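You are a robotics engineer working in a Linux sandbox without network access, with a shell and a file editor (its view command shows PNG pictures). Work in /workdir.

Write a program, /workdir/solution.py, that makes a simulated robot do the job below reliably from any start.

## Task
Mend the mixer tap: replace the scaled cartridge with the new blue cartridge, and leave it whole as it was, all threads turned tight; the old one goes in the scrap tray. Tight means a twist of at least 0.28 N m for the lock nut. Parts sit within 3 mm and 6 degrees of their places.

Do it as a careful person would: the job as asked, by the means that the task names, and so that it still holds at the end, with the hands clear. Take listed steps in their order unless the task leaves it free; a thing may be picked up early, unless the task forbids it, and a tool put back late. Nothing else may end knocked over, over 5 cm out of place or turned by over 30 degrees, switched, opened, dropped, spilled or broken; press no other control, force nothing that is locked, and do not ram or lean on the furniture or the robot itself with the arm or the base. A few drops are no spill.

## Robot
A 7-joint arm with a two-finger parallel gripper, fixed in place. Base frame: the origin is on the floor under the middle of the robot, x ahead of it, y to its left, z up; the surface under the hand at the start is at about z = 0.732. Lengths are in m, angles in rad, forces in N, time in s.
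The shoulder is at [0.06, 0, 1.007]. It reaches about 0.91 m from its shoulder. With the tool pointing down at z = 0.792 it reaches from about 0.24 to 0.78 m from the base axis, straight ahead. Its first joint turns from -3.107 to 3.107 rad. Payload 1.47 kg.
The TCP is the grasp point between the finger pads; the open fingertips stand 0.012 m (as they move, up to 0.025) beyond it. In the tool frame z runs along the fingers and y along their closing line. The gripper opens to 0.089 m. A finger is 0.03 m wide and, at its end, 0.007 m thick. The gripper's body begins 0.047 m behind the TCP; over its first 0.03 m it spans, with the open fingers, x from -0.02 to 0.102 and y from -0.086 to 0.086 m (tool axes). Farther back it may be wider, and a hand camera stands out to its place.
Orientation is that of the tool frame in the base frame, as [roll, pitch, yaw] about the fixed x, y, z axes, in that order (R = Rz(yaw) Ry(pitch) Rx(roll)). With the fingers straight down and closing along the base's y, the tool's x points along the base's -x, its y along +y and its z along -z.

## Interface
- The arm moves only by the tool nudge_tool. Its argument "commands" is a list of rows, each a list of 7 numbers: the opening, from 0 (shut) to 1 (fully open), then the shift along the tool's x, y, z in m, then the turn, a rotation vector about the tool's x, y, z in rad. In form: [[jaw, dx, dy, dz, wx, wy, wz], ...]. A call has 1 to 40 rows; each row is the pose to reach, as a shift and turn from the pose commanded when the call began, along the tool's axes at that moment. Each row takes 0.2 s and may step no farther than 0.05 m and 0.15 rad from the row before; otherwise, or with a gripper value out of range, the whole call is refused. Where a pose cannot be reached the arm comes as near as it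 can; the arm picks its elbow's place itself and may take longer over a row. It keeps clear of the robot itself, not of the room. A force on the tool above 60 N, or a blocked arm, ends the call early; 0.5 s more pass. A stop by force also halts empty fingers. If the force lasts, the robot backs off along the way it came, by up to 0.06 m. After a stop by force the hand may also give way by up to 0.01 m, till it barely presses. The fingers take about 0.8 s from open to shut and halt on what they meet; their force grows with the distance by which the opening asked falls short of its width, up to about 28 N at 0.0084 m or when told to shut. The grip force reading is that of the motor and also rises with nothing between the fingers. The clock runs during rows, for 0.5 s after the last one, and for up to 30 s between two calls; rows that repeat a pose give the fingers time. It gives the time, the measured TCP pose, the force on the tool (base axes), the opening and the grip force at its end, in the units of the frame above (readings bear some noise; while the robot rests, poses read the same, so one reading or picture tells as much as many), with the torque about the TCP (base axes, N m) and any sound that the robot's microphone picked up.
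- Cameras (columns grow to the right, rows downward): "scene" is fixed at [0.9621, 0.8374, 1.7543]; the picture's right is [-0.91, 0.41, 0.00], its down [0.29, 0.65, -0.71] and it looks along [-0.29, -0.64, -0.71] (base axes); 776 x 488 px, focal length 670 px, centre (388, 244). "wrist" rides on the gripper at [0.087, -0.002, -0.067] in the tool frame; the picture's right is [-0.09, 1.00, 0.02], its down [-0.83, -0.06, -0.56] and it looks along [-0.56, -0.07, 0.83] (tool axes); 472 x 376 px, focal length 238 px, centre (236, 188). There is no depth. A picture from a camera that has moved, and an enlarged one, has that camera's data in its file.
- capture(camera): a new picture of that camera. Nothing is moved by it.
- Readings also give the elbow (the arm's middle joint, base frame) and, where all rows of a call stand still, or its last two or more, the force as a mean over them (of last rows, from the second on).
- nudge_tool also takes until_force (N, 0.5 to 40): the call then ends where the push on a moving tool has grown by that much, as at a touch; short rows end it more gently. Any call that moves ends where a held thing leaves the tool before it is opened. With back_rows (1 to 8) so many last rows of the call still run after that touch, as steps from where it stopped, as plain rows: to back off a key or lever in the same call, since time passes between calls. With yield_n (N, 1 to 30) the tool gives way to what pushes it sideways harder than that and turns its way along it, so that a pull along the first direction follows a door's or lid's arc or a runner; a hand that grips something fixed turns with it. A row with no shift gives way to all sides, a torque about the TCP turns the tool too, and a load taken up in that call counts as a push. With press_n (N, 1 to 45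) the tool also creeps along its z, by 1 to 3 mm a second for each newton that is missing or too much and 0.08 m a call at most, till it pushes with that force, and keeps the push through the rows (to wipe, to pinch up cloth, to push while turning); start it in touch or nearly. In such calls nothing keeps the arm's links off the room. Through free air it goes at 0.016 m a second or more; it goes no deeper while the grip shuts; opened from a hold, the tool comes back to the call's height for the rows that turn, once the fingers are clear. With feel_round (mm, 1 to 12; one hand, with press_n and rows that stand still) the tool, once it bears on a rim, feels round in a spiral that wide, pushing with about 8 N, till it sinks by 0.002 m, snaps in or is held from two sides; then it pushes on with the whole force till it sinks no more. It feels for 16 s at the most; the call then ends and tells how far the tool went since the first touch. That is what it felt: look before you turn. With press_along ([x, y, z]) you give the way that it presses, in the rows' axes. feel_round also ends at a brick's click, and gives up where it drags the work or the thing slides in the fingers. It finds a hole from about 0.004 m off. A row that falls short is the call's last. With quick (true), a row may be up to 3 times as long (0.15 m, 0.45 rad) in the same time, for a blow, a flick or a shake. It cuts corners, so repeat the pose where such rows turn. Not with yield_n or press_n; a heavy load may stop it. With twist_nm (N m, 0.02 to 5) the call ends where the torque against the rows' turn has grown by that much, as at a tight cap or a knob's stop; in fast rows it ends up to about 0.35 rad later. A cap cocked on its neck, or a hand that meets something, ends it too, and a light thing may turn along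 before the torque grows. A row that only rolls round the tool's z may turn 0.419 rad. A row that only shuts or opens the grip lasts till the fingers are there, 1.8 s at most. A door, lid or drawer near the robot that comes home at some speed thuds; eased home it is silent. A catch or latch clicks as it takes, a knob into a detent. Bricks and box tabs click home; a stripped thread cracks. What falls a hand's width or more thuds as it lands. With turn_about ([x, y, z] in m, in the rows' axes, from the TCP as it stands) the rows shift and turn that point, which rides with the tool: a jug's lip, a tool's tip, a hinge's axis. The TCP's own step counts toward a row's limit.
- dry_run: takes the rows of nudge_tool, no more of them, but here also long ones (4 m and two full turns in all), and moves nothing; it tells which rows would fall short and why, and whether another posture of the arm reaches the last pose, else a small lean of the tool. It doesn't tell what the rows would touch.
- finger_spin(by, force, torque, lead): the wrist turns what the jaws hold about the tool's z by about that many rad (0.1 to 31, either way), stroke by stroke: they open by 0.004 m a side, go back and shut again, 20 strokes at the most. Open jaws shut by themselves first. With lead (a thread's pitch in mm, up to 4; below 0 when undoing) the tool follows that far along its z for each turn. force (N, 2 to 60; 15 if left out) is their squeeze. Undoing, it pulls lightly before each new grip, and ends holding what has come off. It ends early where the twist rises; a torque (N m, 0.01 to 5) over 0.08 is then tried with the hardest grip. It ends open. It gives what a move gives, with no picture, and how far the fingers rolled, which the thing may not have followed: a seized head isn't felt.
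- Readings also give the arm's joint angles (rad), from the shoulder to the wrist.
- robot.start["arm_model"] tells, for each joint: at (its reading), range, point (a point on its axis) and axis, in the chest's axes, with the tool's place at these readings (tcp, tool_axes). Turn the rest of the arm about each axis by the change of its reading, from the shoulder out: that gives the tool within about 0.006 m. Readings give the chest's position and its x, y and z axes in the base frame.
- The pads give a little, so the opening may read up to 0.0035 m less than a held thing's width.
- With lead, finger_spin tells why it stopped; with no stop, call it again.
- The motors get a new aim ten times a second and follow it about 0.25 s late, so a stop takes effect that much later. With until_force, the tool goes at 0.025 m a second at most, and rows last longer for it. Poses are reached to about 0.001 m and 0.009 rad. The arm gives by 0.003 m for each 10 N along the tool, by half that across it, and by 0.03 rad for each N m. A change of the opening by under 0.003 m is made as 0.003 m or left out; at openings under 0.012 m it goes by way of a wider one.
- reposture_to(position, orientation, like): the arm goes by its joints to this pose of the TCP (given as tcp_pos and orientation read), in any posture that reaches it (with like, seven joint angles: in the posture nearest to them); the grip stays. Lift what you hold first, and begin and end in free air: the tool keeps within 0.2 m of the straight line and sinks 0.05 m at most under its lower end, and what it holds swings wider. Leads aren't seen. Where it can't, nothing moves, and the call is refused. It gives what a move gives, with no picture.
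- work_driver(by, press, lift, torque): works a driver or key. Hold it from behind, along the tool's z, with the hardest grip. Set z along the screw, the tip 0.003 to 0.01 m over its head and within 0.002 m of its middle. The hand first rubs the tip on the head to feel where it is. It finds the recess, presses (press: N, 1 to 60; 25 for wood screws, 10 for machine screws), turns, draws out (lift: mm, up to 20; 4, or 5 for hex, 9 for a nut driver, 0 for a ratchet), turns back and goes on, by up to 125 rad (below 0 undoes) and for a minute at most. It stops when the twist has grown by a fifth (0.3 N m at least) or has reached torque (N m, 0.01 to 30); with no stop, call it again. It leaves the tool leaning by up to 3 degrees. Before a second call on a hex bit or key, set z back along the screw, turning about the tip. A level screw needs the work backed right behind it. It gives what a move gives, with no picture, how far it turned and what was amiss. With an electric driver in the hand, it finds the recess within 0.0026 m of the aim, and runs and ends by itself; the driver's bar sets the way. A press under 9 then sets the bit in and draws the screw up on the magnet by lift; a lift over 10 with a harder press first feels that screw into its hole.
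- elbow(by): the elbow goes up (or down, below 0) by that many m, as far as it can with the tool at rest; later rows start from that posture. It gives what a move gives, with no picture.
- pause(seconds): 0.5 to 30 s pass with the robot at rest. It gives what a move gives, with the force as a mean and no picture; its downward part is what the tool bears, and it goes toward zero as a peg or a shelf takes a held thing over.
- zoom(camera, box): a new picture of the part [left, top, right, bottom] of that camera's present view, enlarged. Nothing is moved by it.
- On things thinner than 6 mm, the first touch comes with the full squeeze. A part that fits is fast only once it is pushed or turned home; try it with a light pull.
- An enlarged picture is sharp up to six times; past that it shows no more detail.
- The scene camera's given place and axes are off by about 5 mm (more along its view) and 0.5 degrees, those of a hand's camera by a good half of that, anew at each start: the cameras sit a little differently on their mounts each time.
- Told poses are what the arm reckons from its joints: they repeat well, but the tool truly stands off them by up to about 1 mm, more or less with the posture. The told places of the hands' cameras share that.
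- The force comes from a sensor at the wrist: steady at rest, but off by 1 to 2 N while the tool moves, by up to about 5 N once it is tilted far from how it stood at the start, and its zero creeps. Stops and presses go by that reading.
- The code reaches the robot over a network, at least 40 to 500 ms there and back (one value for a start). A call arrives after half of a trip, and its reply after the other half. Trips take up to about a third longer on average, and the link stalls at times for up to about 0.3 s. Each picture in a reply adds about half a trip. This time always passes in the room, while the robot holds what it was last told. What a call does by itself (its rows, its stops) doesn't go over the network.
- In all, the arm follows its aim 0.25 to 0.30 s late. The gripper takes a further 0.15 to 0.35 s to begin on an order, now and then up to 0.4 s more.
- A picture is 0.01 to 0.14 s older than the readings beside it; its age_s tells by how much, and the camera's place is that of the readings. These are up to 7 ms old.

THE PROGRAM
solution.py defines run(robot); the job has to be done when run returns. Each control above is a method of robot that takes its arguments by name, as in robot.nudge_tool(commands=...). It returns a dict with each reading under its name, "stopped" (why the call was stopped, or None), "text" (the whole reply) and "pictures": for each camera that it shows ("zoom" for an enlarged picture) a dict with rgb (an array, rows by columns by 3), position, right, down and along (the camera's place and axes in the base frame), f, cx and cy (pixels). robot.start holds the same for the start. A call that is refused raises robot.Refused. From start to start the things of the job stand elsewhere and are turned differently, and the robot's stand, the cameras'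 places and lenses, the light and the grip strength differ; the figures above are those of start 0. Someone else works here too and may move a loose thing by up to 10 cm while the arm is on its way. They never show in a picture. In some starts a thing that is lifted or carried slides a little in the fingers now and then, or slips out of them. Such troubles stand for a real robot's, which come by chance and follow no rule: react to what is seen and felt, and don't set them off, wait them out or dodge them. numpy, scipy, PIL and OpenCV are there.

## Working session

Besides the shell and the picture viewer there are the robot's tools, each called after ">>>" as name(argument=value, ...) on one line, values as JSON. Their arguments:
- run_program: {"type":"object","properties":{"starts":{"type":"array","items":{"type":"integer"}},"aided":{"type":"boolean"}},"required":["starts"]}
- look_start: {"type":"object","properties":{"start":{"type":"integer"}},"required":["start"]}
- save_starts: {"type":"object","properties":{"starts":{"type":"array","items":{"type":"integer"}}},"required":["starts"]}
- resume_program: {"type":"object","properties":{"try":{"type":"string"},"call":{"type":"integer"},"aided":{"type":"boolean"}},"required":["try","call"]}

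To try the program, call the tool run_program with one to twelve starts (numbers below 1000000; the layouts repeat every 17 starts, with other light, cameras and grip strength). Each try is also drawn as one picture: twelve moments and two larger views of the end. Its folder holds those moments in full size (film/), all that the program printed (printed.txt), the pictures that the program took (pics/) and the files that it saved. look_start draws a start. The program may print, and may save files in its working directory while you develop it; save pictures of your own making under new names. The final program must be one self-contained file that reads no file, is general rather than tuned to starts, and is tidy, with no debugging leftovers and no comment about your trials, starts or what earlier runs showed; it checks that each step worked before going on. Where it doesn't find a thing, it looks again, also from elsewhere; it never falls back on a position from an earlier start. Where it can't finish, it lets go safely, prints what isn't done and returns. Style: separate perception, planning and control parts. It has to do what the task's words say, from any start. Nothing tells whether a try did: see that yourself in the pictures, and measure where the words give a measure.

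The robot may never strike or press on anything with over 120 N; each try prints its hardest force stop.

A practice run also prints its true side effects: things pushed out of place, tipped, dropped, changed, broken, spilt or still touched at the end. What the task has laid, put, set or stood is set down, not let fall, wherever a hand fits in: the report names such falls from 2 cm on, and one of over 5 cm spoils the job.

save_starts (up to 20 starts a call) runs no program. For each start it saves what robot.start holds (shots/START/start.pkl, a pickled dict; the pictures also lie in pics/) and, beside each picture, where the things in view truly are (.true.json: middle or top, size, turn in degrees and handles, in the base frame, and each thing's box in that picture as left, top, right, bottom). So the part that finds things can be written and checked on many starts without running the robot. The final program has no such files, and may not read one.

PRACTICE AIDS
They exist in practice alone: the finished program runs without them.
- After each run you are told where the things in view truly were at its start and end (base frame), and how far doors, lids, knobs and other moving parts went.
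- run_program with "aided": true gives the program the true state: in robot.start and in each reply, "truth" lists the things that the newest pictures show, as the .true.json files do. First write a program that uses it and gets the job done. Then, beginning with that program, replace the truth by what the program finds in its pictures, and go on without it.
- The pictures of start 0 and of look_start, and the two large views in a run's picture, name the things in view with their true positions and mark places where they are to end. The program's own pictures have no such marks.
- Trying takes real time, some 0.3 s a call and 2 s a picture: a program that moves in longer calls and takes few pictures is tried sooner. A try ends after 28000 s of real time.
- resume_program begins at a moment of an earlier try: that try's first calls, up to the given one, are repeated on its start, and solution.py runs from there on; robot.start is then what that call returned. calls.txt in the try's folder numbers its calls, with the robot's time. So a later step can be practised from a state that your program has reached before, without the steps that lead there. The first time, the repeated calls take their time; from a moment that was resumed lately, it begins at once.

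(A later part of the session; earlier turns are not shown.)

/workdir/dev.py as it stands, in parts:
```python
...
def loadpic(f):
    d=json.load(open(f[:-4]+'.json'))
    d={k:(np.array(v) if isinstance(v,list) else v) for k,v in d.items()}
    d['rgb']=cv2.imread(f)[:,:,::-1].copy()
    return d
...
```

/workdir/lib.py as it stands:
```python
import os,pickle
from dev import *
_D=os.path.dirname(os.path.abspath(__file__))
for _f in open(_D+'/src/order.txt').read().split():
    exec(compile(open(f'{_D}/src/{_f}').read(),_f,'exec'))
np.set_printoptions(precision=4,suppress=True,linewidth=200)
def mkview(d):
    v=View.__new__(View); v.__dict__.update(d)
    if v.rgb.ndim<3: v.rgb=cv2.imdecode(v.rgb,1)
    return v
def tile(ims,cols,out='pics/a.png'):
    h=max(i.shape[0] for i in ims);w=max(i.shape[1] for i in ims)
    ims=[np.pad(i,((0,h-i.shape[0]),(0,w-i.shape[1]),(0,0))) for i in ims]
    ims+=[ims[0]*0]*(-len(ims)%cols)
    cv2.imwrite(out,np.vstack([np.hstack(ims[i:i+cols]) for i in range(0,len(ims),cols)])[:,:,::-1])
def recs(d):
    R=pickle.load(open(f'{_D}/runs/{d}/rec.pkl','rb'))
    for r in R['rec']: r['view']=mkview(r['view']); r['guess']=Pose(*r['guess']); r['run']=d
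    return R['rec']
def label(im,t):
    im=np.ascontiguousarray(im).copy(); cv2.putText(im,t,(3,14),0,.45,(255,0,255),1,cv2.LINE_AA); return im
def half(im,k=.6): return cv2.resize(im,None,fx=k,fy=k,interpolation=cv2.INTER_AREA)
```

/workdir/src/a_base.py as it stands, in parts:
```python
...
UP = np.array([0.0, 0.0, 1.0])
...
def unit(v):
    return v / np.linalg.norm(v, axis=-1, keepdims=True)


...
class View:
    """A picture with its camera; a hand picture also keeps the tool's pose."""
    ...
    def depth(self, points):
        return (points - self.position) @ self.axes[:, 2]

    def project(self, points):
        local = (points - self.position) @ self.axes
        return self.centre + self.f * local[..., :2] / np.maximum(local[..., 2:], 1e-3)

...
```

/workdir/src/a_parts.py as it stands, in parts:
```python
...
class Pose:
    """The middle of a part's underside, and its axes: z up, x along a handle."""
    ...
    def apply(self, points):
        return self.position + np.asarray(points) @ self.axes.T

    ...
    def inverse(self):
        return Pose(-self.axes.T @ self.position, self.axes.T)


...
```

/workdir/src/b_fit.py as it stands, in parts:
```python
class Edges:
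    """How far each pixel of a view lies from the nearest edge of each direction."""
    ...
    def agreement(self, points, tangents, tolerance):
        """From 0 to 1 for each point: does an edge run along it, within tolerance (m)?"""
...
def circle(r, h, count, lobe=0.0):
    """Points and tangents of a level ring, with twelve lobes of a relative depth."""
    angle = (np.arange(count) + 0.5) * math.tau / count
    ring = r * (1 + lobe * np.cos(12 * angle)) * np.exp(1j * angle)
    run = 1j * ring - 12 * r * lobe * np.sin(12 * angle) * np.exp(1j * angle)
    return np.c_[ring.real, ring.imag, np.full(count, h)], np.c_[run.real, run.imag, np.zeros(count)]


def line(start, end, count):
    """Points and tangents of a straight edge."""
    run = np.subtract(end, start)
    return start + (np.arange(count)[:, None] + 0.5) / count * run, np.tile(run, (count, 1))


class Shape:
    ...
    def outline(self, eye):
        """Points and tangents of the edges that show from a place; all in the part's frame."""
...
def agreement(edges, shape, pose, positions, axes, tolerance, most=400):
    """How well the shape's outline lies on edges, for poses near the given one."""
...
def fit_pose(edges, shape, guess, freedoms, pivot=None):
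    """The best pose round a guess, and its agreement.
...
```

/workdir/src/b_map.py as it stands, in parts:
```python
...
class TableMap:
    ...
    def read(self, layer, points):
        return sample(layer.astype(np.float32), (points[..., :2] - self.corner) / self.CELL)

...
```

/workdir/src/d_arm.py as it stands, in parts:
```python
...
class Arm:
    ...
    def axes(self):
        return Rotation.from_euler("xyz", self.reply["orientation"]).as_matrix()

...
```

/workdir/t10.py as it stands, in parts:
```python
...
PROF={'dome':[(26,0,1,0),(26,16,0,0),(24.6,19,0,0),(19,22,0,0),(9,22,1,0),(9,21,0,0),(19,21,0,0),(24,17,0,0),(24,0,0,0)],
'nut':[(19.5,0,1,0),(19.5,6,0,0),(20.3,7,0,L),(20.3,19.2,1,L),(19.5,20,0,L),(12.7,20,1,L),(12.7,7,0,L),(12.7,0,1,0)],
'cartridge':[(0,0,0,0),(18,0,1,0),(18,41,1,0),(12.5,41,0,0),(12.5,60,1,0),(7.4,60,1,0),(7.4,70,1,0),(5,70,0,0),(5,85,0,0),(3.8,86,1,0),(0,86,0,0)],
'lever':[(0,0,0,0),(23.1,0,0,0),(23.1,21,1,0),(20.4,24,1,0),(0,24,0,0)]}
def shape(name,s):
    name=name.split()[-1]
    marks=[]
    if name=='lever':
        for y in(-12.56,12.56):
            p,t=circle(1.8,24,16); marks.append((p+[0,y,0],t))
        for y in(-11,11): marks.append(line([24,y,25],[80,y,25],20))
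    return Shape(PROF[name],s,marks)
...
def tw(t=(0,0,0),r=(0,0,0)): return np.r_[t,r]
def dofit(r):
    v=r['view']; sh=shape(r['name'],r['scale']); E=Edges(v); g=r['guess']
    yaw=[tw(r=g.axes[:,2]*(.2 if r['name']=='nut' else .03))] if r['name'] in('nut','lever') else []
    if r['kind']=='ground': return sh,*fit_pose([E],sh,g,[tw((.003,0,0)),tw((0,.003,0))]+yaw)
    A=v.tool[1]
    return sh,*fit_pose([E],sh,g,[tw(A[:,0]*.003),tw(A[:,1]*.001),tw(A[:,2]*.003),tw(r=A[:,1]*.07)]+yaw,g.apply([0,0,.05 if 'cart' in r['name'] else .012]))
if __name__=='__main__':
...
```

View /workdir/pics/a.png

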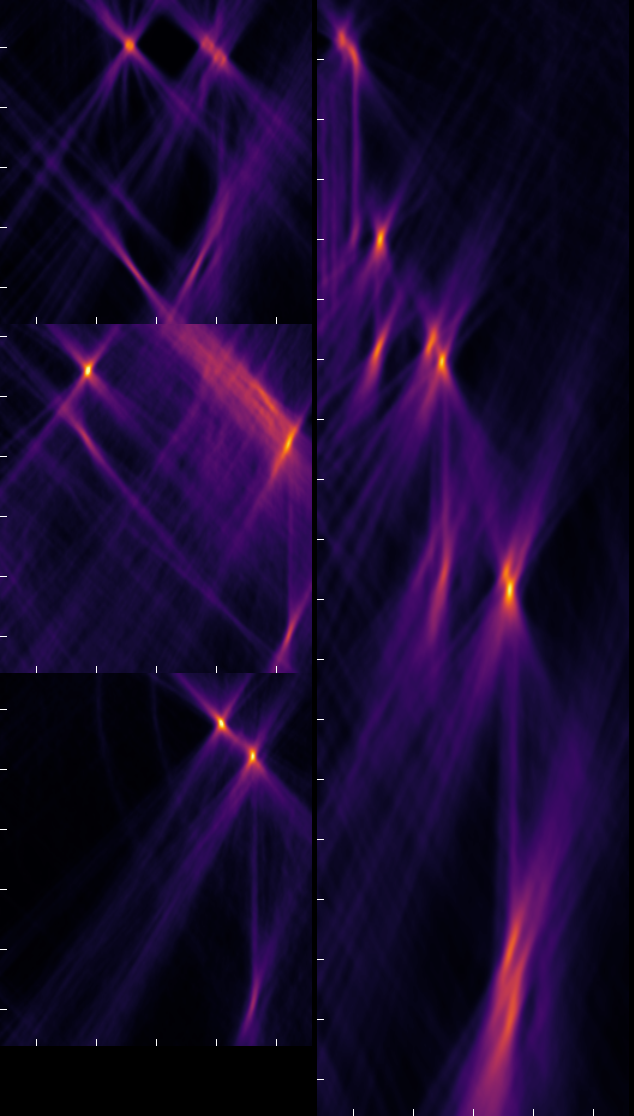

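```bash
cd /workdir && python3 - <<'E'
import re
s=open('t10.py').read()
a=s.index('PROF='); b=s.index('def shape')
s=s[:a]+'''PROF={'dome':[(26,0,1,0),(26,16,1,0),(24,20,0,0),(20,22,0,0),(9.2,22,1,0),(9.1,16.5,1,0),(22,16,0,0),(24,0,0,0)],
'nut':[(17.5,0,0,0),(18.3,1.6,1,0),(20.1,5.7,0,0),(20.1,19.1,1,L),(19.2,20,0,L),(12.7,20,1,L),(12.7,2,1,0),(14.4,0,0,0)],
'cartridge':[(0,0,0,0),(16,0,0,0),(18,4.8,1,0),(18,10.5,1,0),(18,41,1,0),(12.5,42,1,0),(12.4,60,1,0),(11.4,61,1,0),(7.1,60.8,1,0),(7.2,70,1,0),(5,70.3,0,0),(5,85.3,0,0),(4.1,86.4,1,0),(0,86.4,0,0)],
'lever':[(0,0,0,0),(23,0,1,0),(23,21,1,0),(20.4,23.9,1,0),(0,23.9,0,0)]}
'''+s[b:]
s=s.replace("for y in(-11,11): marks.append(line([24,y,25],[80,y,25],20))","for y in(-8,8): marks.append(line([24,y,25],[60,y,25],HN))").replace('L=.024','L=.024;HN=0').replace('circle(1.8,24,16)','circle(2.1,24.1,16)')
open('t10.py','w').write(s)
E
cat > t12.py <<'E'
import t10
from t10 import *
RUNS=[d[5:] for d in sorted(glob.glob('runs/02[34]*')) if not d.endswith(('207','208','211'))]
name=sys.argv[1]; key=name.split()[-1]
D=[]
for d in RUNS:
    q=[r for r in recs(d) if r['kind'] in('ground','hand') and r['name']==name and r['view'].f/r['view'].depth(r['guess'].position)>2000]
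    D+=q[-5:]
D=D[:44]
for r in D: r['E']=Edges(r['view'])
for it in range(3):
    for r in D: _,r['p'],r['sc']=dofit(r)
    def f(prof):
        t10.PROF[key]=prof; tot=0
        for r in D:
            p,t=shape(name,r['scale']).outline(r['p'].inverse().apply(r['view'].position))
            tot+=r['E'].agreement(r['p'].apply(p),t@r['p'].axes.T,1e-4).mean()
        return tot/len(D)
    P=np.array(t10.PROF[key],float); best=f(P); print(it,round(best,3))
    for k in range(len(P)):
        if P[k,0]==0 or (P[k,1]==0 and not P[k,2]): continue
        for dd in ((.12,0),(0,.15),(.1,.1),(.1,-.1)):
            for sg in(1,-1):
                while True:
                    Q=P.copy(); Q[k,:2]+=sg*np.array(dd); v=f(Q)
                    if v>best+.0012: P,best=Q,v
                    else: break
    t10.PROF[key]=P
print(name,round(best,3),np.round(P[:,:2],2).tolist())
if name=='lever':
    ys=np.arange(6,11,.1); zs=np.arange(18,32,.2); 
    for x0,x1 in((24,36),(36,55)):
        acc=0
        for r in D:
            xs=np.linspace(x0,x1,10)
            for sg in(1,-1):
                Q=np.stack(np.broadcast_arrays(xs[None,None],sg*ys[None,:,None],zs[:,None,None]),-1)*1e-3*r['scale']
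                acc=acc+r['E'].agreement(r['p'].apply(Q),np.broadcast_to(r['p'].axes[:,0],Q.shape),0).mean(-1)/2/len(D)
        pk=(acc>=ndimage.maximum_filter(acc,7))&(acc>.7*acc.max())
        print([(float(round(ys[j],1)),float(round(zs[i],1)),round(float(acc[i,j]),2)) for i,j in np.argwhere(pk)])
E
export OMP_NUM_THREADS=1; (python3 t12.py nut; python3 t12.py dome) > o1.txt & (python3 t12.py 'new cartridge'; python3 t12.py lever) > o2.txt; wait; cat o1.txt o2.txt
```

```text
0 0.61
1 0.654
2 0.669
nut 0.669 [[17.5, 0.0], [18.3, 1.6], [19.98, 6.15], [20.22, 18.95], [19.2, 20.0], [12.82, 20.0], [12.9, 1.65], [14.4, 0.0]]
0 0.575
1 0.587
2 0.587
dome 0.587 [[26.0, 0.0], [26.0, 16.0], [24.0, 20.0], [20.0, 22.0], [9.32, 22.0], [9.1, 16.5], [22.0, 16.0], [24.0, 0.0]]
0 0.529
1 0.541
2 0.541
new cartridge 0.541 [[0.0, 0.0], [16.0, 0.0], [18.0, 4.8], [18.0, 10.5], [18.0, 40.85], [12.5, 42.0], [12.4, 59.85], [11.28, 61.0], [6.98, 60.8], [7.2, 70.0], [5.0, 70.3], [5.0, 85.3], [4.1, 86.4], [0.0, 86.4]]
0 0.537
1 0.544
2 0.55
lever 0.553 [[0.0, 0.0], [22.98, 0.4], [23.0, 21.0], [20.4, 23.9], [0.0, 23.9]]
[(8.4, 18.2, 0.3), (7.6, 18.4, 0.21), (8.3, 19.4, 0.3), (9.2, 19.4, 0.29), (9.0, 20.6, 0.29)]
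[(9.3, 18.0, 0.15), (9.1, 19.6, 0.15), (8.0, 20.0, 0.17), (9.5, 20.6, 0.15), (8.0, 22.0, 0.17), (8.9, 22.0, 0.16), (9.4, 22.8, 0.16), (7.0, 23.0, 0.14), (8.8, 23.4, 0.16), (9.3, 23.6, 0.17), (7.9, 25.2, 0.18), (8.4, 25.4, 0.17), (9.0, 26.2, 0.16), (8.3, 26.4, 0.18), (7.7, 27.0, 0.2), (6.7, 27.4, 0.15), (8.8, 27.6, 0.16), (7.6, 28.8, 0.19), (9.1, 29.6, 0.15), (7.5, 30.0, 0.19), (9.0, 30.6, 0.15), (7.0, 31.8, 0.18), (8.1, 31.8, 0.17), (8.8, 31.8, 0.15)]
```

```bash
cd /workdir && python3 - <<'E'
s=open('t10.py').read()
a=s.index('PROF='); b=s.index('def shape')
s=s[:a]+'''PROF={'dome':[(26,0,1,0),(26,16,1,0),(24,20,0,0),(20,22,0,0),(9.3,22,1,0),(9.1,16.5,1,0),(22,16,0,0),(24,0,0,0)],
'nut':[(17.5,0,0,0),(18.3,1.6,1,0),(20,6.1,0,0),(20.2,19,1,L),(19.2,20,0,L),(12.8,20,1,L),(12.9,1.6,1,0),(14.4,0,0,0)],
'cartridge':[(0,0,0,0),(16,0,0,0),(18,4.8,1,0),(18,10.5,1,0),(18,40.9,1,0),(12.5,42,1,0),(12.4,59.9,1,0),(11.3,61,1,0),(7,60.8,1,0),(7.2,70,1,0),(5,70.3,0,0),(5,85.3,0,0),(4.1,86.4,1,0),(0,86.4,0,0)],
'lever':[(0,0,0,0),(23,0.4,1,0),(23,21,1,0),(20.4,23.9,1,0),(0,23.9,0,0)]}
'''+s[b:]
s=s.replace("tw(A[:,0]*.003),tw(A[:,1]*.001),tw(A[:,2]*.003),tw(r=A[:,1]*.07)]","tw(A[:,0]*.003),tw(A[:,1]*.001),tw(A[:,2]*.003),tw(r=A[:,1]*.07),tw(r=A[:,0]*.01)]")
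open('t10.py','w').write(s)
E
cat > t13.py <<'E'
from t10 import *
RUNS=[d[5:] for d in sorted(glob.glob('runs/02[34]*')) if not d.endswith(('207','208','211'))]
for name in sys.argv[2:]:
  for d in RUNS:
    out=[]; ref=None
    for i,r in enumerate(recs(d)):
        if r['kind']!=sys.argv[1] or r['name']!=name: continue
        sh,p,sc=dofit(r)
        if r['kind']=='hand':
            q=Pose(*r['view'].tool).inverse()*p; a=q.axes[:,2]
            out.append('%.1f %.1f %.1f t%.1f %.1f s%d'%(*q.position*1000,*np.degrees(a[:2]),sc*100))
        else:
            ref=p if ref is None else ref
            out.append('%.1f %.1f s%d'%(*(p.position-ref.position)[:2]*1000,sc*100))
    print(name[:3],d[9:],' | '.join(out))
E
export OMP_NUM_THREADS=1; python3 t13.py hand nut dome > o1.txt & python3 t13.py hand 'new cartridge' 'old cartridge' lever > o2.txt; wait; cat o1.txt o2.txt
```

```text
nut 0 0.4 -0.3 29.2 t0.4 0.5 s78 | 0.4 -0.3 29.2 t0.3 0.2 s75 | 0.7 -0.1 32.3 t0.2 -0.5 s75 | 0.6 -0.2 34.5 t0.3 -0.0 s78
nut 9 -0.0 0.4 28.0 t0.6 0.4 s77 | -0.2 0.4 28.2 t0.7 0.4 s74 | 0.5 0.4 32.5 t0.5 0.3 s77 | 0.5 0.4 32.5 t0.5 0.3 s77
nut 200 
nut 201 -0.2 -0.2 29.5 t0.4 0.1 s70 | -0.3 -0.2 29.6 t0.4 0.1 s68 | 1.4 -0.2 33.7 t0.1 -0.0 s75 | 1.2 -0.2 33.8 t0.1 0.2 s71
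nut 202 1.0 -0.4 27.7 t0.4 0.4 s77 | 1.0 -0.5 27.8 t0.4 0.3 s74 | 0.1 -0.4 32.8 t0.4 0.1 s78
nut 203 1.0 0.1 27.6 t-0.1 0.1 s77 | 1.2 0.1 27.2 t-0.3 -0.0 s72 | 0.7 0.1 32.3 t-0.4 -0.1 s78 | 0.3 0.1 32.7 t-0.1 -0.1 s77
nut 205 1.2 0.0 30.2 t0.6 0.2 s72
nut 209 1.2 0.0 29.0 t0.3 0.4 s71 | 1.7 0.1 28.7 t0.1 0.2 s73 | 0.8 0.1 32.5 t0.2 0.1 s78 | 0.7 0.0 32.6 t0.2 0.3 s76
nut 210 0.5 -0.2 29.0 t0.2 0.1 s76 | 0.3 -0.2 29.1 t0.4 0.1 s75 | -0.4 -0.2 33.5 t0.1 -0.1 s77 | -0.6 -0.3 33.7 t0.2 0.0 s77
nut 212 0.6 -0.1 28.4 t0.2 0.0 s74 | 1.0 -0.0 28.0 t0.0 -0.1 s72 | 1.1 -0.1 32.3 t0.3 0.3 s77 | 0.8 -0.2 32.7 t0.6 0.3 s77
dom 0 1.3 -0.3 25.9 t-1.3 0.1 s60 | 0.3 -0.2 26.2 t0.1 -0.1 s69 | 0.4 -0.2 26.1 t0.0 -0.1 s65 | 1.1 -0.2 25.7 t-0.6 0.2 s71 | 0.8 -0.2 25.5 t-0.5 -0.0 s71
dom 9 0.0 0.4 26.0 t0.2 0.2 s58 | 0.2 0.4 26.0 t-0.1 0.2 s69 | 0.1 0.4 26.1 t-0.1 0.2 s73 | 0.5 0.4 25.7 t0.2 0.4 s70 | 0.7 0.4 25.7 t-0.2 0.0 s69
dom 200 0.4 -0.2 24.7 t-0.5 -0.0 s57 | -0.1 -0.2 25.0 t-0.1 0.1 s70 | -0.1 -0.1 23.9 t-0.3 -0.2 s74
dom 201 0.0 -0.1 26.0 t0.4 -0.1 s57 | 0.7 -0.1 25.6 t-0.2 -0.1 s71 | 0.9 -0.2 25.4 t-0.3 0.3 s66 | 1.0 -0.1 26.5 t-0.1 -0.1 s73 | 1.1 -0.2 26.7 t-0.4 0.0 s70
dom 202 -0.0 -0.3 25.7 t0.3 -0.0 s64 | 0.3 -0.4 25.6 t-0.1 0.1 s75 | 0.4 -0.4 25.5 t-0.0 -0.0 s73
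dom 203 -0.2 0.2 26.4 t-0.4 -0.1 s61 | 0.1 0.1 26.3 t-0.6 0.2 s67 | 0.0 0.1 26.3 t-0.5 0.2 s70 | 0.3 0.1 26.8 t-0.5 0.1 s74 | 0.3 0.1 26.8 t-0.4 -0.0 s68
dom 205 -0.1 0.0 26.4 t-0.1 0.1 s56 | 0.4 0.0 26.2 t-0.5 -0.2 s68 | 0.4 0.1 26.2 t-0.5 -0.1 s65
dom 209 0.4 0.1 26.3 t0.2 0.3 s61 | 0.8 0.1 26.3 t-0.3 0.2 s71 | 0.7 0.1 24.9 t-0.1 0.1 s74 | 0.8 0.2 24.5 t-0.6 -0.2 s76 | 0.6 0.1 24.6 t-0.3 -0.1 s71
dom 210 0.4 -0.1 26.8 t-0.1 -0.2 s58 | 0.5 -0.2 26.9 t-0.0 0.2 s73 | 0.7 -0.3 26.7 t-0.4 0.5 s68 | 0.9 -0.2 26.5 t-0.1 -0.1 s74 | 1.0 -0.2 26.4 t-0.1 0.0 s70
dom 212 -0.7 -0.1 25.3 t0.3 0.0 s58 | -0.5 -0.1 25.2 t0.0 0.2 s73 | -0.4 -0.2 25.1 t-0.0 0.3 s70 | 0.5 -0.1 25.8 t0.2 -0.1 s67 | 0.5 -0.1 25.9 t0.1 0.1 s71
new 0 0.8 -0.2 69.2 t-0.3 -0.1 s57 | 0.9 0.1 69.3 t-0.4 -0.3 s47
new 9 -10.7 0.4 66.1 t9.8 0.0 s56 | -10.8 0.4 66.4 t9.5 -0.1 s53
new 200 
new 201 1.7 0.6 69.3 t0.2 -1.1 s56 | 1.7 0.8 69.5 t0.0 -1.2 s49
new 202 2.4 -2.1 63.1 t-0.0 2.3 s59 | 2.5 -2.4 63.1 t-0.1 2.5 s60
new 203 -10.0 0.1 64.8 t9.6 0.1 s58 | -9.8 -0.0 65.0 t9.3 0.1 s53
new 205 
new 209 2.5 0.4 68.8 t0.0 -0.3 s59 | 2.3 0.2 71.6 t-0.0 0.0 s56
new 210 -16.2 -0.1 66.4 t15.2 -0.3 s52 | -16.2 -0.1 67.2 t14.5 -0.2 s53
new 212 0.6 0.1 65.4 t0.2 -0.2 s58 | 0.7 0.2 65.5 t0.1 -0.3 s50
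old 0 2.6 -0.7 73.6 t-1.1 0.5 s35 | 1.8 -0.6 73.7 t-0.6 0.5 s46 | 1.7 -0.7 73.7 t-0.3 0.5 s48
old 9 2.0 0.1 70.2 t-0.3 0.4 s38 | 1.7 0.4 70.2 t0.0 0.1 s56 | 1.5 0.3 70.5 t-0.1 0.2 s57
old 200 
old 201 2.7 -0.4 74.6 t-0.7 0.1 s35 | 2.0 -0.1 74.8 t-0.2 -0.2 s50 | 2.0 -0.3 74.9 t-0.3 0.1 s50
old 202 2.9 -0.5 68.3 t-0.8 0.1 s37 | 1.8 -0.5 68.3 t0.4 0.1 s57 | 1.7 -0.5 68.5 t0.2 0.0 s55
old 203 2.7 -0.8 67.9 t-0.9 0.9 s37 | 2.3 -0.0 67.9 t-0.6 0.1 s54 | 2.3 -0.1 67.8 t-0.5 0.2 s53
old 205 
old 209 2.3 0.4 73.7 t-0.6 -0.3 s38 | 1.9 0.4 73.5 t-0.1 -0.3 s56 | 1.8 0.1 74.5 t-0.2 -0.1 s55
old 210 3.2 -0.6 70.3 t-1.1 0.4 s37 | 2.8 -0.7 70.0 t-0.4 0.4 s56 | 2.6 -0.7 70.2 t-0.4 0.4 s58
old 212 1.6 -0.5 70.8 t-0.5 0.5 s36 | 1.4 -0.3 70.8 t-0.2 0.3 s51 | 1.4 -0.6 70.7 t-0.1 0.6 s55
lev 0 0.6 -0.3 28.1 t-0.2 -0.0 s69 | 0.5 -0.3 28.2 t-0.1 0.1 s68 | 0.5 -0.3 28.0 t0.0 0.5 s64 | -0.2 -0.2 27.4 t0.4 -0.1 s63 | -0.3 -0.2 27.6 t0.0 -0.1 s67
lev 9 -1.1 0.5 27.6 t0.3 -0.0 s64 | -1.2 0.4 27.7 t0.2 0.1 s65 | -1.1 0.4 27.5 t0.3 0.1 s71 | -0.7 0.4 26.4 t0.3 -0.1 s67 | -0.7 0.4 26.5 t0.0 0.2 s67
lev 200 -0.7 -0.1 27.4 t0.2 0.1 s68 | -0.6 -0.2 27.4 t0.0 0.2 s70 | -0.7 -0.1 27.5 t0.1 0.1 s68
lev 201 0.0 -0.1 27.3 t-0.1 -0.4 s71 | -0.2 -0.2 30.4 t0.0 -0.2 s68 | -0.6 -0.1 30.7 t0.2 -0.5 s65 | -0.7 -0.2 27.5 t0.4 0.1 s59 | -0.5 -0.2 27.6 t-0.0 -0.1 s68
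lev 202 -0.2 -0.4 27.0 t0.3 0.1 s67 | -0.2 -0.4 27.0 t0.3 0.1 s68 | -0.1 -0.3 26.9 t0.2 -0.1 s70
lev 203 -0.8 0.1 27.4 t-0.3 0.2 s69 | -0.8 0.1 26.9 t-0.0 0.3 s69 | -1.3 0.1 26.8 t3.6 0.1 s66 | -1.2 0.1 28.2 t-0.4 0.0 s64 | -1.1 0.1 28.1 t0.3 0.1 s70
lev 205 0.3 0.0 27.7 t-0.2 0.2 s65 | 0.1 0.0 27.9 t-0.1 -0.1 s63 | 0.2 0.1 27.8 t-0.2 -0.0 s63
lev 209 -0.6 0.1 28.3 t-0.0 0.2 s69 | -0.4 0.1 28.2 t-0.0 0.2 s68 | -0.6 0.0 28.3 t0.1 0.3 s63 | 1.1 0.1 28.7 t0.1 0.3 s68 | 1.3 0.1 28.6 t-0.0 0.0 s65
lev 210 -0.0 -0.2 27.7 t-0.1 0.0 s68 | 0.0 -0.1 27.8 t-0.3 -0.1 s65 | -0.0 -0.1 27.7 t0.0 -0.2 s70 | 0.4 -0.1 29.0 t-0.1 -0.3 s69 | 0.5 -0.2 29.1 t-0.3 -0.1 s66
lev 212 -0.5 -0.2 27.4 t-0.0 0.1 s70 | -0.5 -0.1 27.4 t0.0 -0.2 s72 | -0.3 -0.1 27.2 t0.3 -0.1 s68 | -1.0 -0.1 28.1 t0.4 -0.0 s66 | -1.0 -0.1 28.3 t0.1 -0.2 s70
```

```bash
cd /workdir && cat > t14.py <<'E'
from t10 import *
RUNS=[d[5:] for d in sorted(glob.glob('runs/02[34]*')) if not d.endswith(('207','208','211','200','205'))]
name=sys.argv[1]
for d in RUNS:
    R=recs(d); out=[]
    q=[r for r in R if r['kind']=='ground' and r['name']==name][-3:]
    tops=[r for r in R if r['kind']=='top']
    seat={'new cartridge':.075,'nut':.114,'dome':.12,'lever':.144}[name]
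    t=tops[{'new cartridge':5,'nut':2,'dome':1,'lever':0}[name]]; t['guess']=Pose(t['guess'].position+seat*t['scale']*UP,t['guess'].axes)
    for r in q[(name!='new cartridge'):]+[t]:
        g=r['guess'] if r is t else q[0]['guess']; A=r['view'].tool[1]; sh=shape(name,r['scale']); los=unit(r['view'].position-g.position)
        p,sc=fit_pose([Edges(r['view'])],sh,g,[tw((.002,0,0)),tw((0,.002,0)),tw(los*.003)]+([tw(r=(0,0,.2))] if name=='nut' else []))
        out.append('%.1f %.1f %.1f s%d (%d)'%(*((p.position-g.position)@A*1000),sc*100,math.degrees(math.acos(los[2]))))
    print(name[:3],d[9:],' | '.join(out))
E
export OMP_NUM_THREADS=1; (python3 t14.py 'new cartridge'; python3 t14.py nut) > o1.txt & (python3 t14.py dome; python3 t14.py lever) > o2.txt; wait; cat o1.txt o2.txt
```

```text
new 0 0.5 1.2 -0.1 s66 (20) | 0.8 1.0 0.2 s66 (23) | 1.7 1.1 0.4 s64 (32) | 0.1 -0.9 -5.8 s53 (9)
new 9 0.7 0.2 -0.5 s72 (17) | 0.8 0.3 0.0 s70 (20) | 1.1 0.7 0.1 s70 (27) | 1.1 0.6 -5.0 s63 (10)
new 201 1.2 0.8 0.8 s64 (20) | 2.1 1.0 -0.0 s66 (24) | 2.2 0.9 0.7 s63 (33) | 0.3 -0.5 -2.9 s51 (10)
new 202 1.7 -2.1 -0.9 s71 (21) | 2.0 -2.0 -0.4 s72 (25) | 2.2 -1.9 -0.1 s71 (34) | 3.0 1.7 -7.7 s48 (10)
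new 203 1.0 -0.5 -1.2 s75 (18) | 1.2 -0.3 -1.3 s75 (20) | 1.1 -0.1 -0.6 s73 (26) | 0.7 0.1 -4.4 s54 (11)
new 209 1.1 1.5 0.2 s70 (21) | 1.4 1.4 0.3 s68 (25) | 1.9 1.5 0.8 s65 (34) | 0.1 0.7 -7.2 s62 (11)
new 210 1.4 0.7 -0.4 s75 (16) | 1.4 0.4 0.1 s72 (18) | 1.3 0.3 0.8 s69 (24) | 0.5 0.8 -6.3 s61 (12)
new 212 -0.2 -0.1 -0.2 s72 (20) | 0.1 0.1 -0.5 s69 (24) | 0.8 0.1 -0.4 s71 (32) | -0.0 -1.0 -4.4 s60 (9)
nut 0 0.0 -0.2 -0.2 s77 (33) | 0.1 -0.4 -0.1 s79 (40) | -0.3 -0.1 0.4 s55 (11)
nut 9 0.6 0.7 -0.3 s84 (35) | 0.5 0.8 -0.4 s82 (41) | 0.4 -0.1 -1.6 s61 (13)
nut 201 1.0 -0.3 0.3 s81 (35) | 0.8 -0.1 0.7 s52 (42) | -0.0 -0.2 -0.6 s58 (13)
nut 202 0.7 -2.1 0.3 s87 (35) | 1.0 -2.1 0.5 s86 (42) | 0.4 -0.2 -3.1 s63 (12)
nut 203 0.5 0.7 -0.4 s85 (35) | 0.6 0.5 0.1 s82 (41) | 0.5 -0.2 -2.2 s63 (13)
nut 209 0.6 -0.2 -0.8 s82 (36) | 0.5 0.3 -0.1 s81 (43) | 0.4 -0.0 -0.7 s59 (14)
nut 210 -0.4 0.4 -0.2 s82 (36) | -0.3 0.4 0.3 s80 (42) | 0.1 0.1 -1.5 s61 (15)
nut 212 1.5 -0.6 -0.5 s84 (33) | 1.4 -0.2 -0.3 s80 (40) | 0.0 -0.2 0.3 s59 (12)
dom 0 0.7 0.4 -0.2 s83 (34) | 0.6 0.2 -0.1 s80 (42) | 0.2 0.2 -0.8 s67 (12)
dom 9 0.3 0.2 -0.2 s82 (35) | 0.5 0.2 -0.2 s78 (43) | 0.4 0.0 -1.1 s67 (13)
dom 201 0.6 1.1 0.6 s77 (35) | 0.7 1.4 0.7 s72 (44) | 0.3 -0.2 -0.8 s64 (13)
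dom 202 0.2 -0.1 -0.9 s69 (12)
dom 203 0.3 0.0 -0.3 s82 (34) | 0.2 0.1 -0.5 s80 (42) | -1.3 0.3 5.4 s56 (14)
dom 209 0.5 0.2 -1.5 s73 (36) | 0.5 0.3 -1.2 s65 (46) | 0.1 -0.2 -0.5 s61 (14)
dom 210 0.7 0.1 0.1 s71 (36) | 0.5 0.3 0.1 s75 (44) | 0.5 0.1 -1.1 s63 (15)
dom 212 -0.1 0.3 0.3 s72 (33) | 0.0 0.5 0.1 s73 (42) | -1.0 -0.6 2.7 s56 (12)
lev 0 -0.3 1.2 -0.2 s70 (32) | 0.0 1.2 -0.0 s71 (41) | 0.2 0.1 0.2 s60 (14)
lev 9 -0.4 0.1 -0.2 s72 (34) | 0.1 0.4 -0.4 s72 (43) | 0.2 0.2 -0.2 s64 (15)
lev 201 -1.2 0.8 0.1 s70 (34) | -1.2 0.9 -0.2 s69 (43) | -0.1 0.1 0.5 s63 (15)
lev 202 -0.2 0.1 -0.0 s69 (14)
lev 203 -1.4 1.1 0.5 s71 (34) | -1.2 0.7 0.1 s70 (42) | -0.2 0.1 -0.1 s67 (16)
lev 209 -0.1 2.6 0.9 s71 (36) | 0.0 2.6 1.0 s73 (45) | 0.2 -0.2 0.2 s62 (17)
lev 210 -0.5 0.1 0.8 s72 (35) | -0.7 0.3 1.1 s74 (43) | -0.2 -0.0 0.3 s69 (18)
lev 212 -0.5 -0.0 0.0 s71 (33) | -0.3 -0.0 -0.1 s71 (41) | -0.2 -0.1 0.5 s63 (14)
```

```bash
cd /workdir && cat > t15.py <<'E'
from t10 import *
RUNS=[d[5:] for d in sorted(glob.glob('runs/02[34]*')) if not d.endswith(('207','208','211','200','205'))]
for d in RUNS[int(sys.argv[1])::2]:
    R=recs(d); s=R[0]['scale']
    q=[r for r in R if r['kind']=='ground' and r['name']=='new cartridge'][-3:]
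    t=[r for r in R if r['kind']=='top'][3]; h=[r for r in R if r['kind']=='hand' and r['name']=='old cartridge'][0]
    for grp,g in (([q[0],q[2]],q[0]['guess']),([t,h],h['guess'])):
        E=[Edges(r['view']) for r in grp]; out=[]; A=grp[-1]['view'].tool[1]
        for k in (.99,1,1.01,1.02,1.03,1.04):
            p,sc=fit_pose(E,shape('cartridge',s*k),g,[tw((.002,0,0)),tw((0,.002,0)),tw(UP*.003)])
            out.append('%.1f %.1f s%d'%(*((p.position-g.position)@A*1000)[::2],sc*1000))
        print(d[9:],round(s,3),' | '.join(out))
    print(q[0]['truth']['blue cartridge']['size'],np.array(q[0]['truth']['blue cartridge']['foot_top_z'])-q[0]['zb'],(np.array(h['truth']['scaled cartridge']['foot_top_z'])-h['zb'])/s)
E
export OMP_NUM_THREADS=1; python3 t15.py 0 > o1.txt & python3 t15.py 1 > o2.txt; wait; cat o1.txt o2.txt
```

```text
0 0.998 0.4 0.2 s547 | -0.1 1.3 s561 | -0.6 3.2 s584 | -1.0 4.3 s614 | -1.3 5.2 s612 | -1.7 6.0 s565
0 0.998 0.6 -0.4 s364 | 0.4 0.7 s386 | 0.2 1.8 s402 | 0.1 2.7 s391 | -0.1 3.7 s366 | -0.2 3.9 s328
[0.036, 0.036, 0.086] [-0.0003  0.0847] [0.0748 0.161 ]
201 1.011 1.5 -0.0 s526 | 0.8 1.9 s566 | 0.5 2.8 s608 | 0.1 3.7 s614 | -0.3 4.6 s584 | -1.0 5.8 s538
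201 1.011 0.6 -0.3 s399 | 0.3 1.2 s421 | 0.2 1.9 s438 | -0.0 2.7 s422 | -0.2 3.3 s374 | -0.4 4.0 s340
[0.037, 0.037, 0.086] [0.    0.086] [0.0752 0.1602]
203 0.889 1.2 -1.1 s606 | 0.4 0.1 s647 | -0.2 1.1 s671 | -0.7 2.0 s656 | -1.5 3.1 s616 | -2.7 4.6 s567
203 0.889 0.6 0.1 s407 | 0.4 0.7 s442 | 0.3 1.4 s468 | 0.1 2.2 s466 | -0.1 2.9 s436 | -0.2 3.3 s387
[0.033, 0.033, 0.076] [-0.0005  0.0765] [0.0748 0.1614]
210 0.924 1.3 -0.1 s569 | 0.6 1.0 s613 | -0.5 2.8 s656 | -1.1 3.8 s674 | -1.8 4.8 s662 | -2.7 6.0 s626
210 0.924 -0.3 1.5 s326 | 0.4 1.3 s324 | 0.1 1.8 s329 | -0.2 2.8 s329 | -1.3 4.3 s327 | -0.6 4.1 s322
[0.034, 0.034, 0.079] [-0.0007  0.0793] [0.075  0.1616]
9 0.938 1.0 -1.2 s525 | 0.4 0.1 s558 | -0.7 2.2 s596 | -1.1 3.0 s617 | -1.7 4.0 s613 | -2.6 5.2 s580
9 0.938 1.0 -0.2 s408 | 0.8 0.4 s436 | 0.7 1.2 s441 | 0.5 1.9 s417 | 0.3 2.5 s387 | 0.1 3.1 s366
[0.034, 0.034, 0.08] [0.0009 0.0809] [0.0755 0.1608]
202 0.895 1.5 -0.7 s540 | 1.1 0.8 s602 | 0.8 1.7 s659 | 0.4 2.5 s681 | 0.0 3.4 s650 | -0.6 4.4 s586
202 0.895 0.1 0.9 s397 | 0.0 1.4 s414 | -0.0 1.9 s434 | -0.1 2.6 s437 | -0.3 3.1 s427 | -0.4 3.8 s411
[0.033, 0.033, 0.077] [0.0005 0.0765] [0.0754 0.1615]
209 0.981 1.0 0.4 s530 | 0.5 1.8 s585 | 0.1 2.8 s639 | -0.2 3.8 s661 | -0.6 4.6 s630 | -1.3 5.7 s568
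209 0.981 0.0 1.1 s361 | -0.1 1.8 s383 | -0.2 2.3 s397 | -0.4 3.1 s410 | -0.6 3.9 s396 | -0.8 4.6 s368
[0.036, 0.036, 0.084] [-0.0004  0.0836] [0.075  0.1606]
212 0.947 0.1 -1.0 s580 | -0.4 0.6 s632 | -0.8 1.6 s681 | -1.2 2.6 s686 | -1.7 3.6 s642 | -2.4 4.8 s594
212 0.947 0.2 0.3 s381 | 0.0 0.9 s399 | -0.1 1.8 s402 | -0.3 2.7 s378 | -0.5 3.1 s348 | -1.8 5.0 s335
[0.034, 0.034, 0.081] [0.0009 0.0819] [0.0759 0.1615]
```

```bash
cd /workdir && python3 - <<'E'
s=open('t10.py').read()
a=s.index("'cartridge':[(0"); b=s.index("'lever':[(0")
s=s[:a]+"""'cartridge':[(0,0,0,0),(17,0,0,0),(18.3,2.2,1,0),(18.3,8.1,1,0),(18.3,39.1,1,0),(12.7,40.2,1,0),(12.65,58.4,1,0),(11.5,59.5,1,0),(7.2,59.4,1,0),(7.3,68.7,1,0),(5.1,69,0,0),(5.1,84.3,0,0),(4.2,85.4,1,0),(0,85.4,0,0)],
"""+s[b:]
open('t10.py','w').write(s)
E
cat > t16.py <<'E'
from t10 import *
import pickle
RUNS=[d[5:] for d in sorted(glob.glob('runs/02[34]*'))]
ims=[]
for d in RUNS:
    R=recs(d); r=R[1]; s=r['scale']; g=r['guess']; E=Edges(r['view']); o=[]
    for mk,rg,ax in ((lambda u,w:(w,u),np.arange(50,75,.1),0),(lambda u,w:(w,-u),np.arange(50,75,.1),0),(lambda u,w:(-u,np.sign(w+10)*(40+abs(w+10)/2.5)),np.arange(40,75,.1),1)):
        x,y=mk(rg[:,None],np.linspace(-50,30,30)[None]); P=np.stack(np.broadcast_arrays(x,y,18.),-1)*1e-3*s
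        a=E.agreement(g.apply(P),np.broadcast_to(g.axes[:,ax],P.shape),0).mean(1); o+=[round(rg[a.argmax()],1),round(a.max(),2)]
    print(d,round(s,3),*o,r['truth']['mixer tap']['yaw'],r['truth']['tap lever']['yaw'],np.array(r['truth']['mixer tap']['size'])/s)
S=pickle.load(open('runs/024_start201/rec.pkl','rb'))['surveys']; R=recs('024_start201'); g=R[0]['guess']; s=R[0]['scale']
for v in [mkview(x) for x in S]+[View(loadpic('runs/024_start201/pics/011_zoom.png'))]:
    k=4 if v.f<300 else 1.5
    im=cv2.resize(v.rgb,None,fx=k,fy=k,interpolation=cv2.INTER_CUBIC)
    for z in(0,18):
        q=(v.project(g.apply(np.array([[-57,-62,z],[-57,62,z],[90,62,z],[90,-62,z]])*1e-3*s))+.5)*k
        for p in q: cv2.circle(im,tuple(np.int32(p)),2,(255,0,255),-1)
    for p in (v.project(g.apply(np.array([[25,15,80],[25,-15,80],[123,15,90],[123,-15,90]])*1e-3*s))+.5)*k: cv2.circle(im,tuple(np.int32(p)),2,(0,255,255),-1)
    c=np.int32(v.project(g.apply([.03,0,.07]))*k); ims.append(im[max(0,c[1]-280):c[1]+280,max(0,c[0]-330):c[0]+330])
tile(ims,2)
E
python3 t16.py
```

```text
023_start0 0.998 63.7 0.84 63.8 0.83 59.4 0.34 -165.0 -165.0 [0.1253 0.1804 0.1203]
023_start9 0.938 63.8 0.88 62.6 0.83 59.6 0.34 -148.0 -148.0 [0.1247 0.1801 0.1194]
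024_start200 0.979 63.7 0.86 63.9 0.87 59.4 0.36 -137.0 -137.0 [0.1247 0.1799 0.1196]
024_start201 1.011 63.2 0.83 64.2 0.86 44.2 0.19 -121.0 -121.0 [0.1246 0.18   0.1197]
024_start202 0.895 62.9 0.85 63.6 0.83 60.1 0.4 -166.0 -166.0 [0.1251 0.1809 0.1195]
024_start203 0.889 63.9 0.84 63.8 0.86 59.2 0.47 -139.0 -139.0 [0.1249 0.1811 0.1204]
024_start205 0.915 62.9 0.86 61.7 0.85 60.3 0.3 -129.0 -129.0 [0.1256 0.1814 0.1202]
024_start207 0.994 62.9 0.86 63.6 0.86 58.3 0.46 175.0 175.0 [0.1258 0.1811 0.1197]
024_start208 0.89 63.7 0.79 64.0 0.84 59.7 0.51 -147.0 -147.0 [0.1259 0.1809 0.1202]
024_start209 0.981 64.4 0.88 63.0 0.84 59.5 0.17 -167.0 -167.0 [0.1253 0.1803 0.1202]
024_start210 0.924 64.0 0.86 63.5 0.87 58.4 0.42 -131.0 -131.0 [0.1255 0.1807 0.1201]
024_start211 0.958 63.0 0.97 64.4 0.85 59.5 0.3 -128.0 -128.0 [0.1253 0.1806 0.1201]
024_start212 0.947 64.3 0.83 63.1 0.84 59.6 0.45 -134.0 -134.0 [0.1246 0.1795 0.1193]
```

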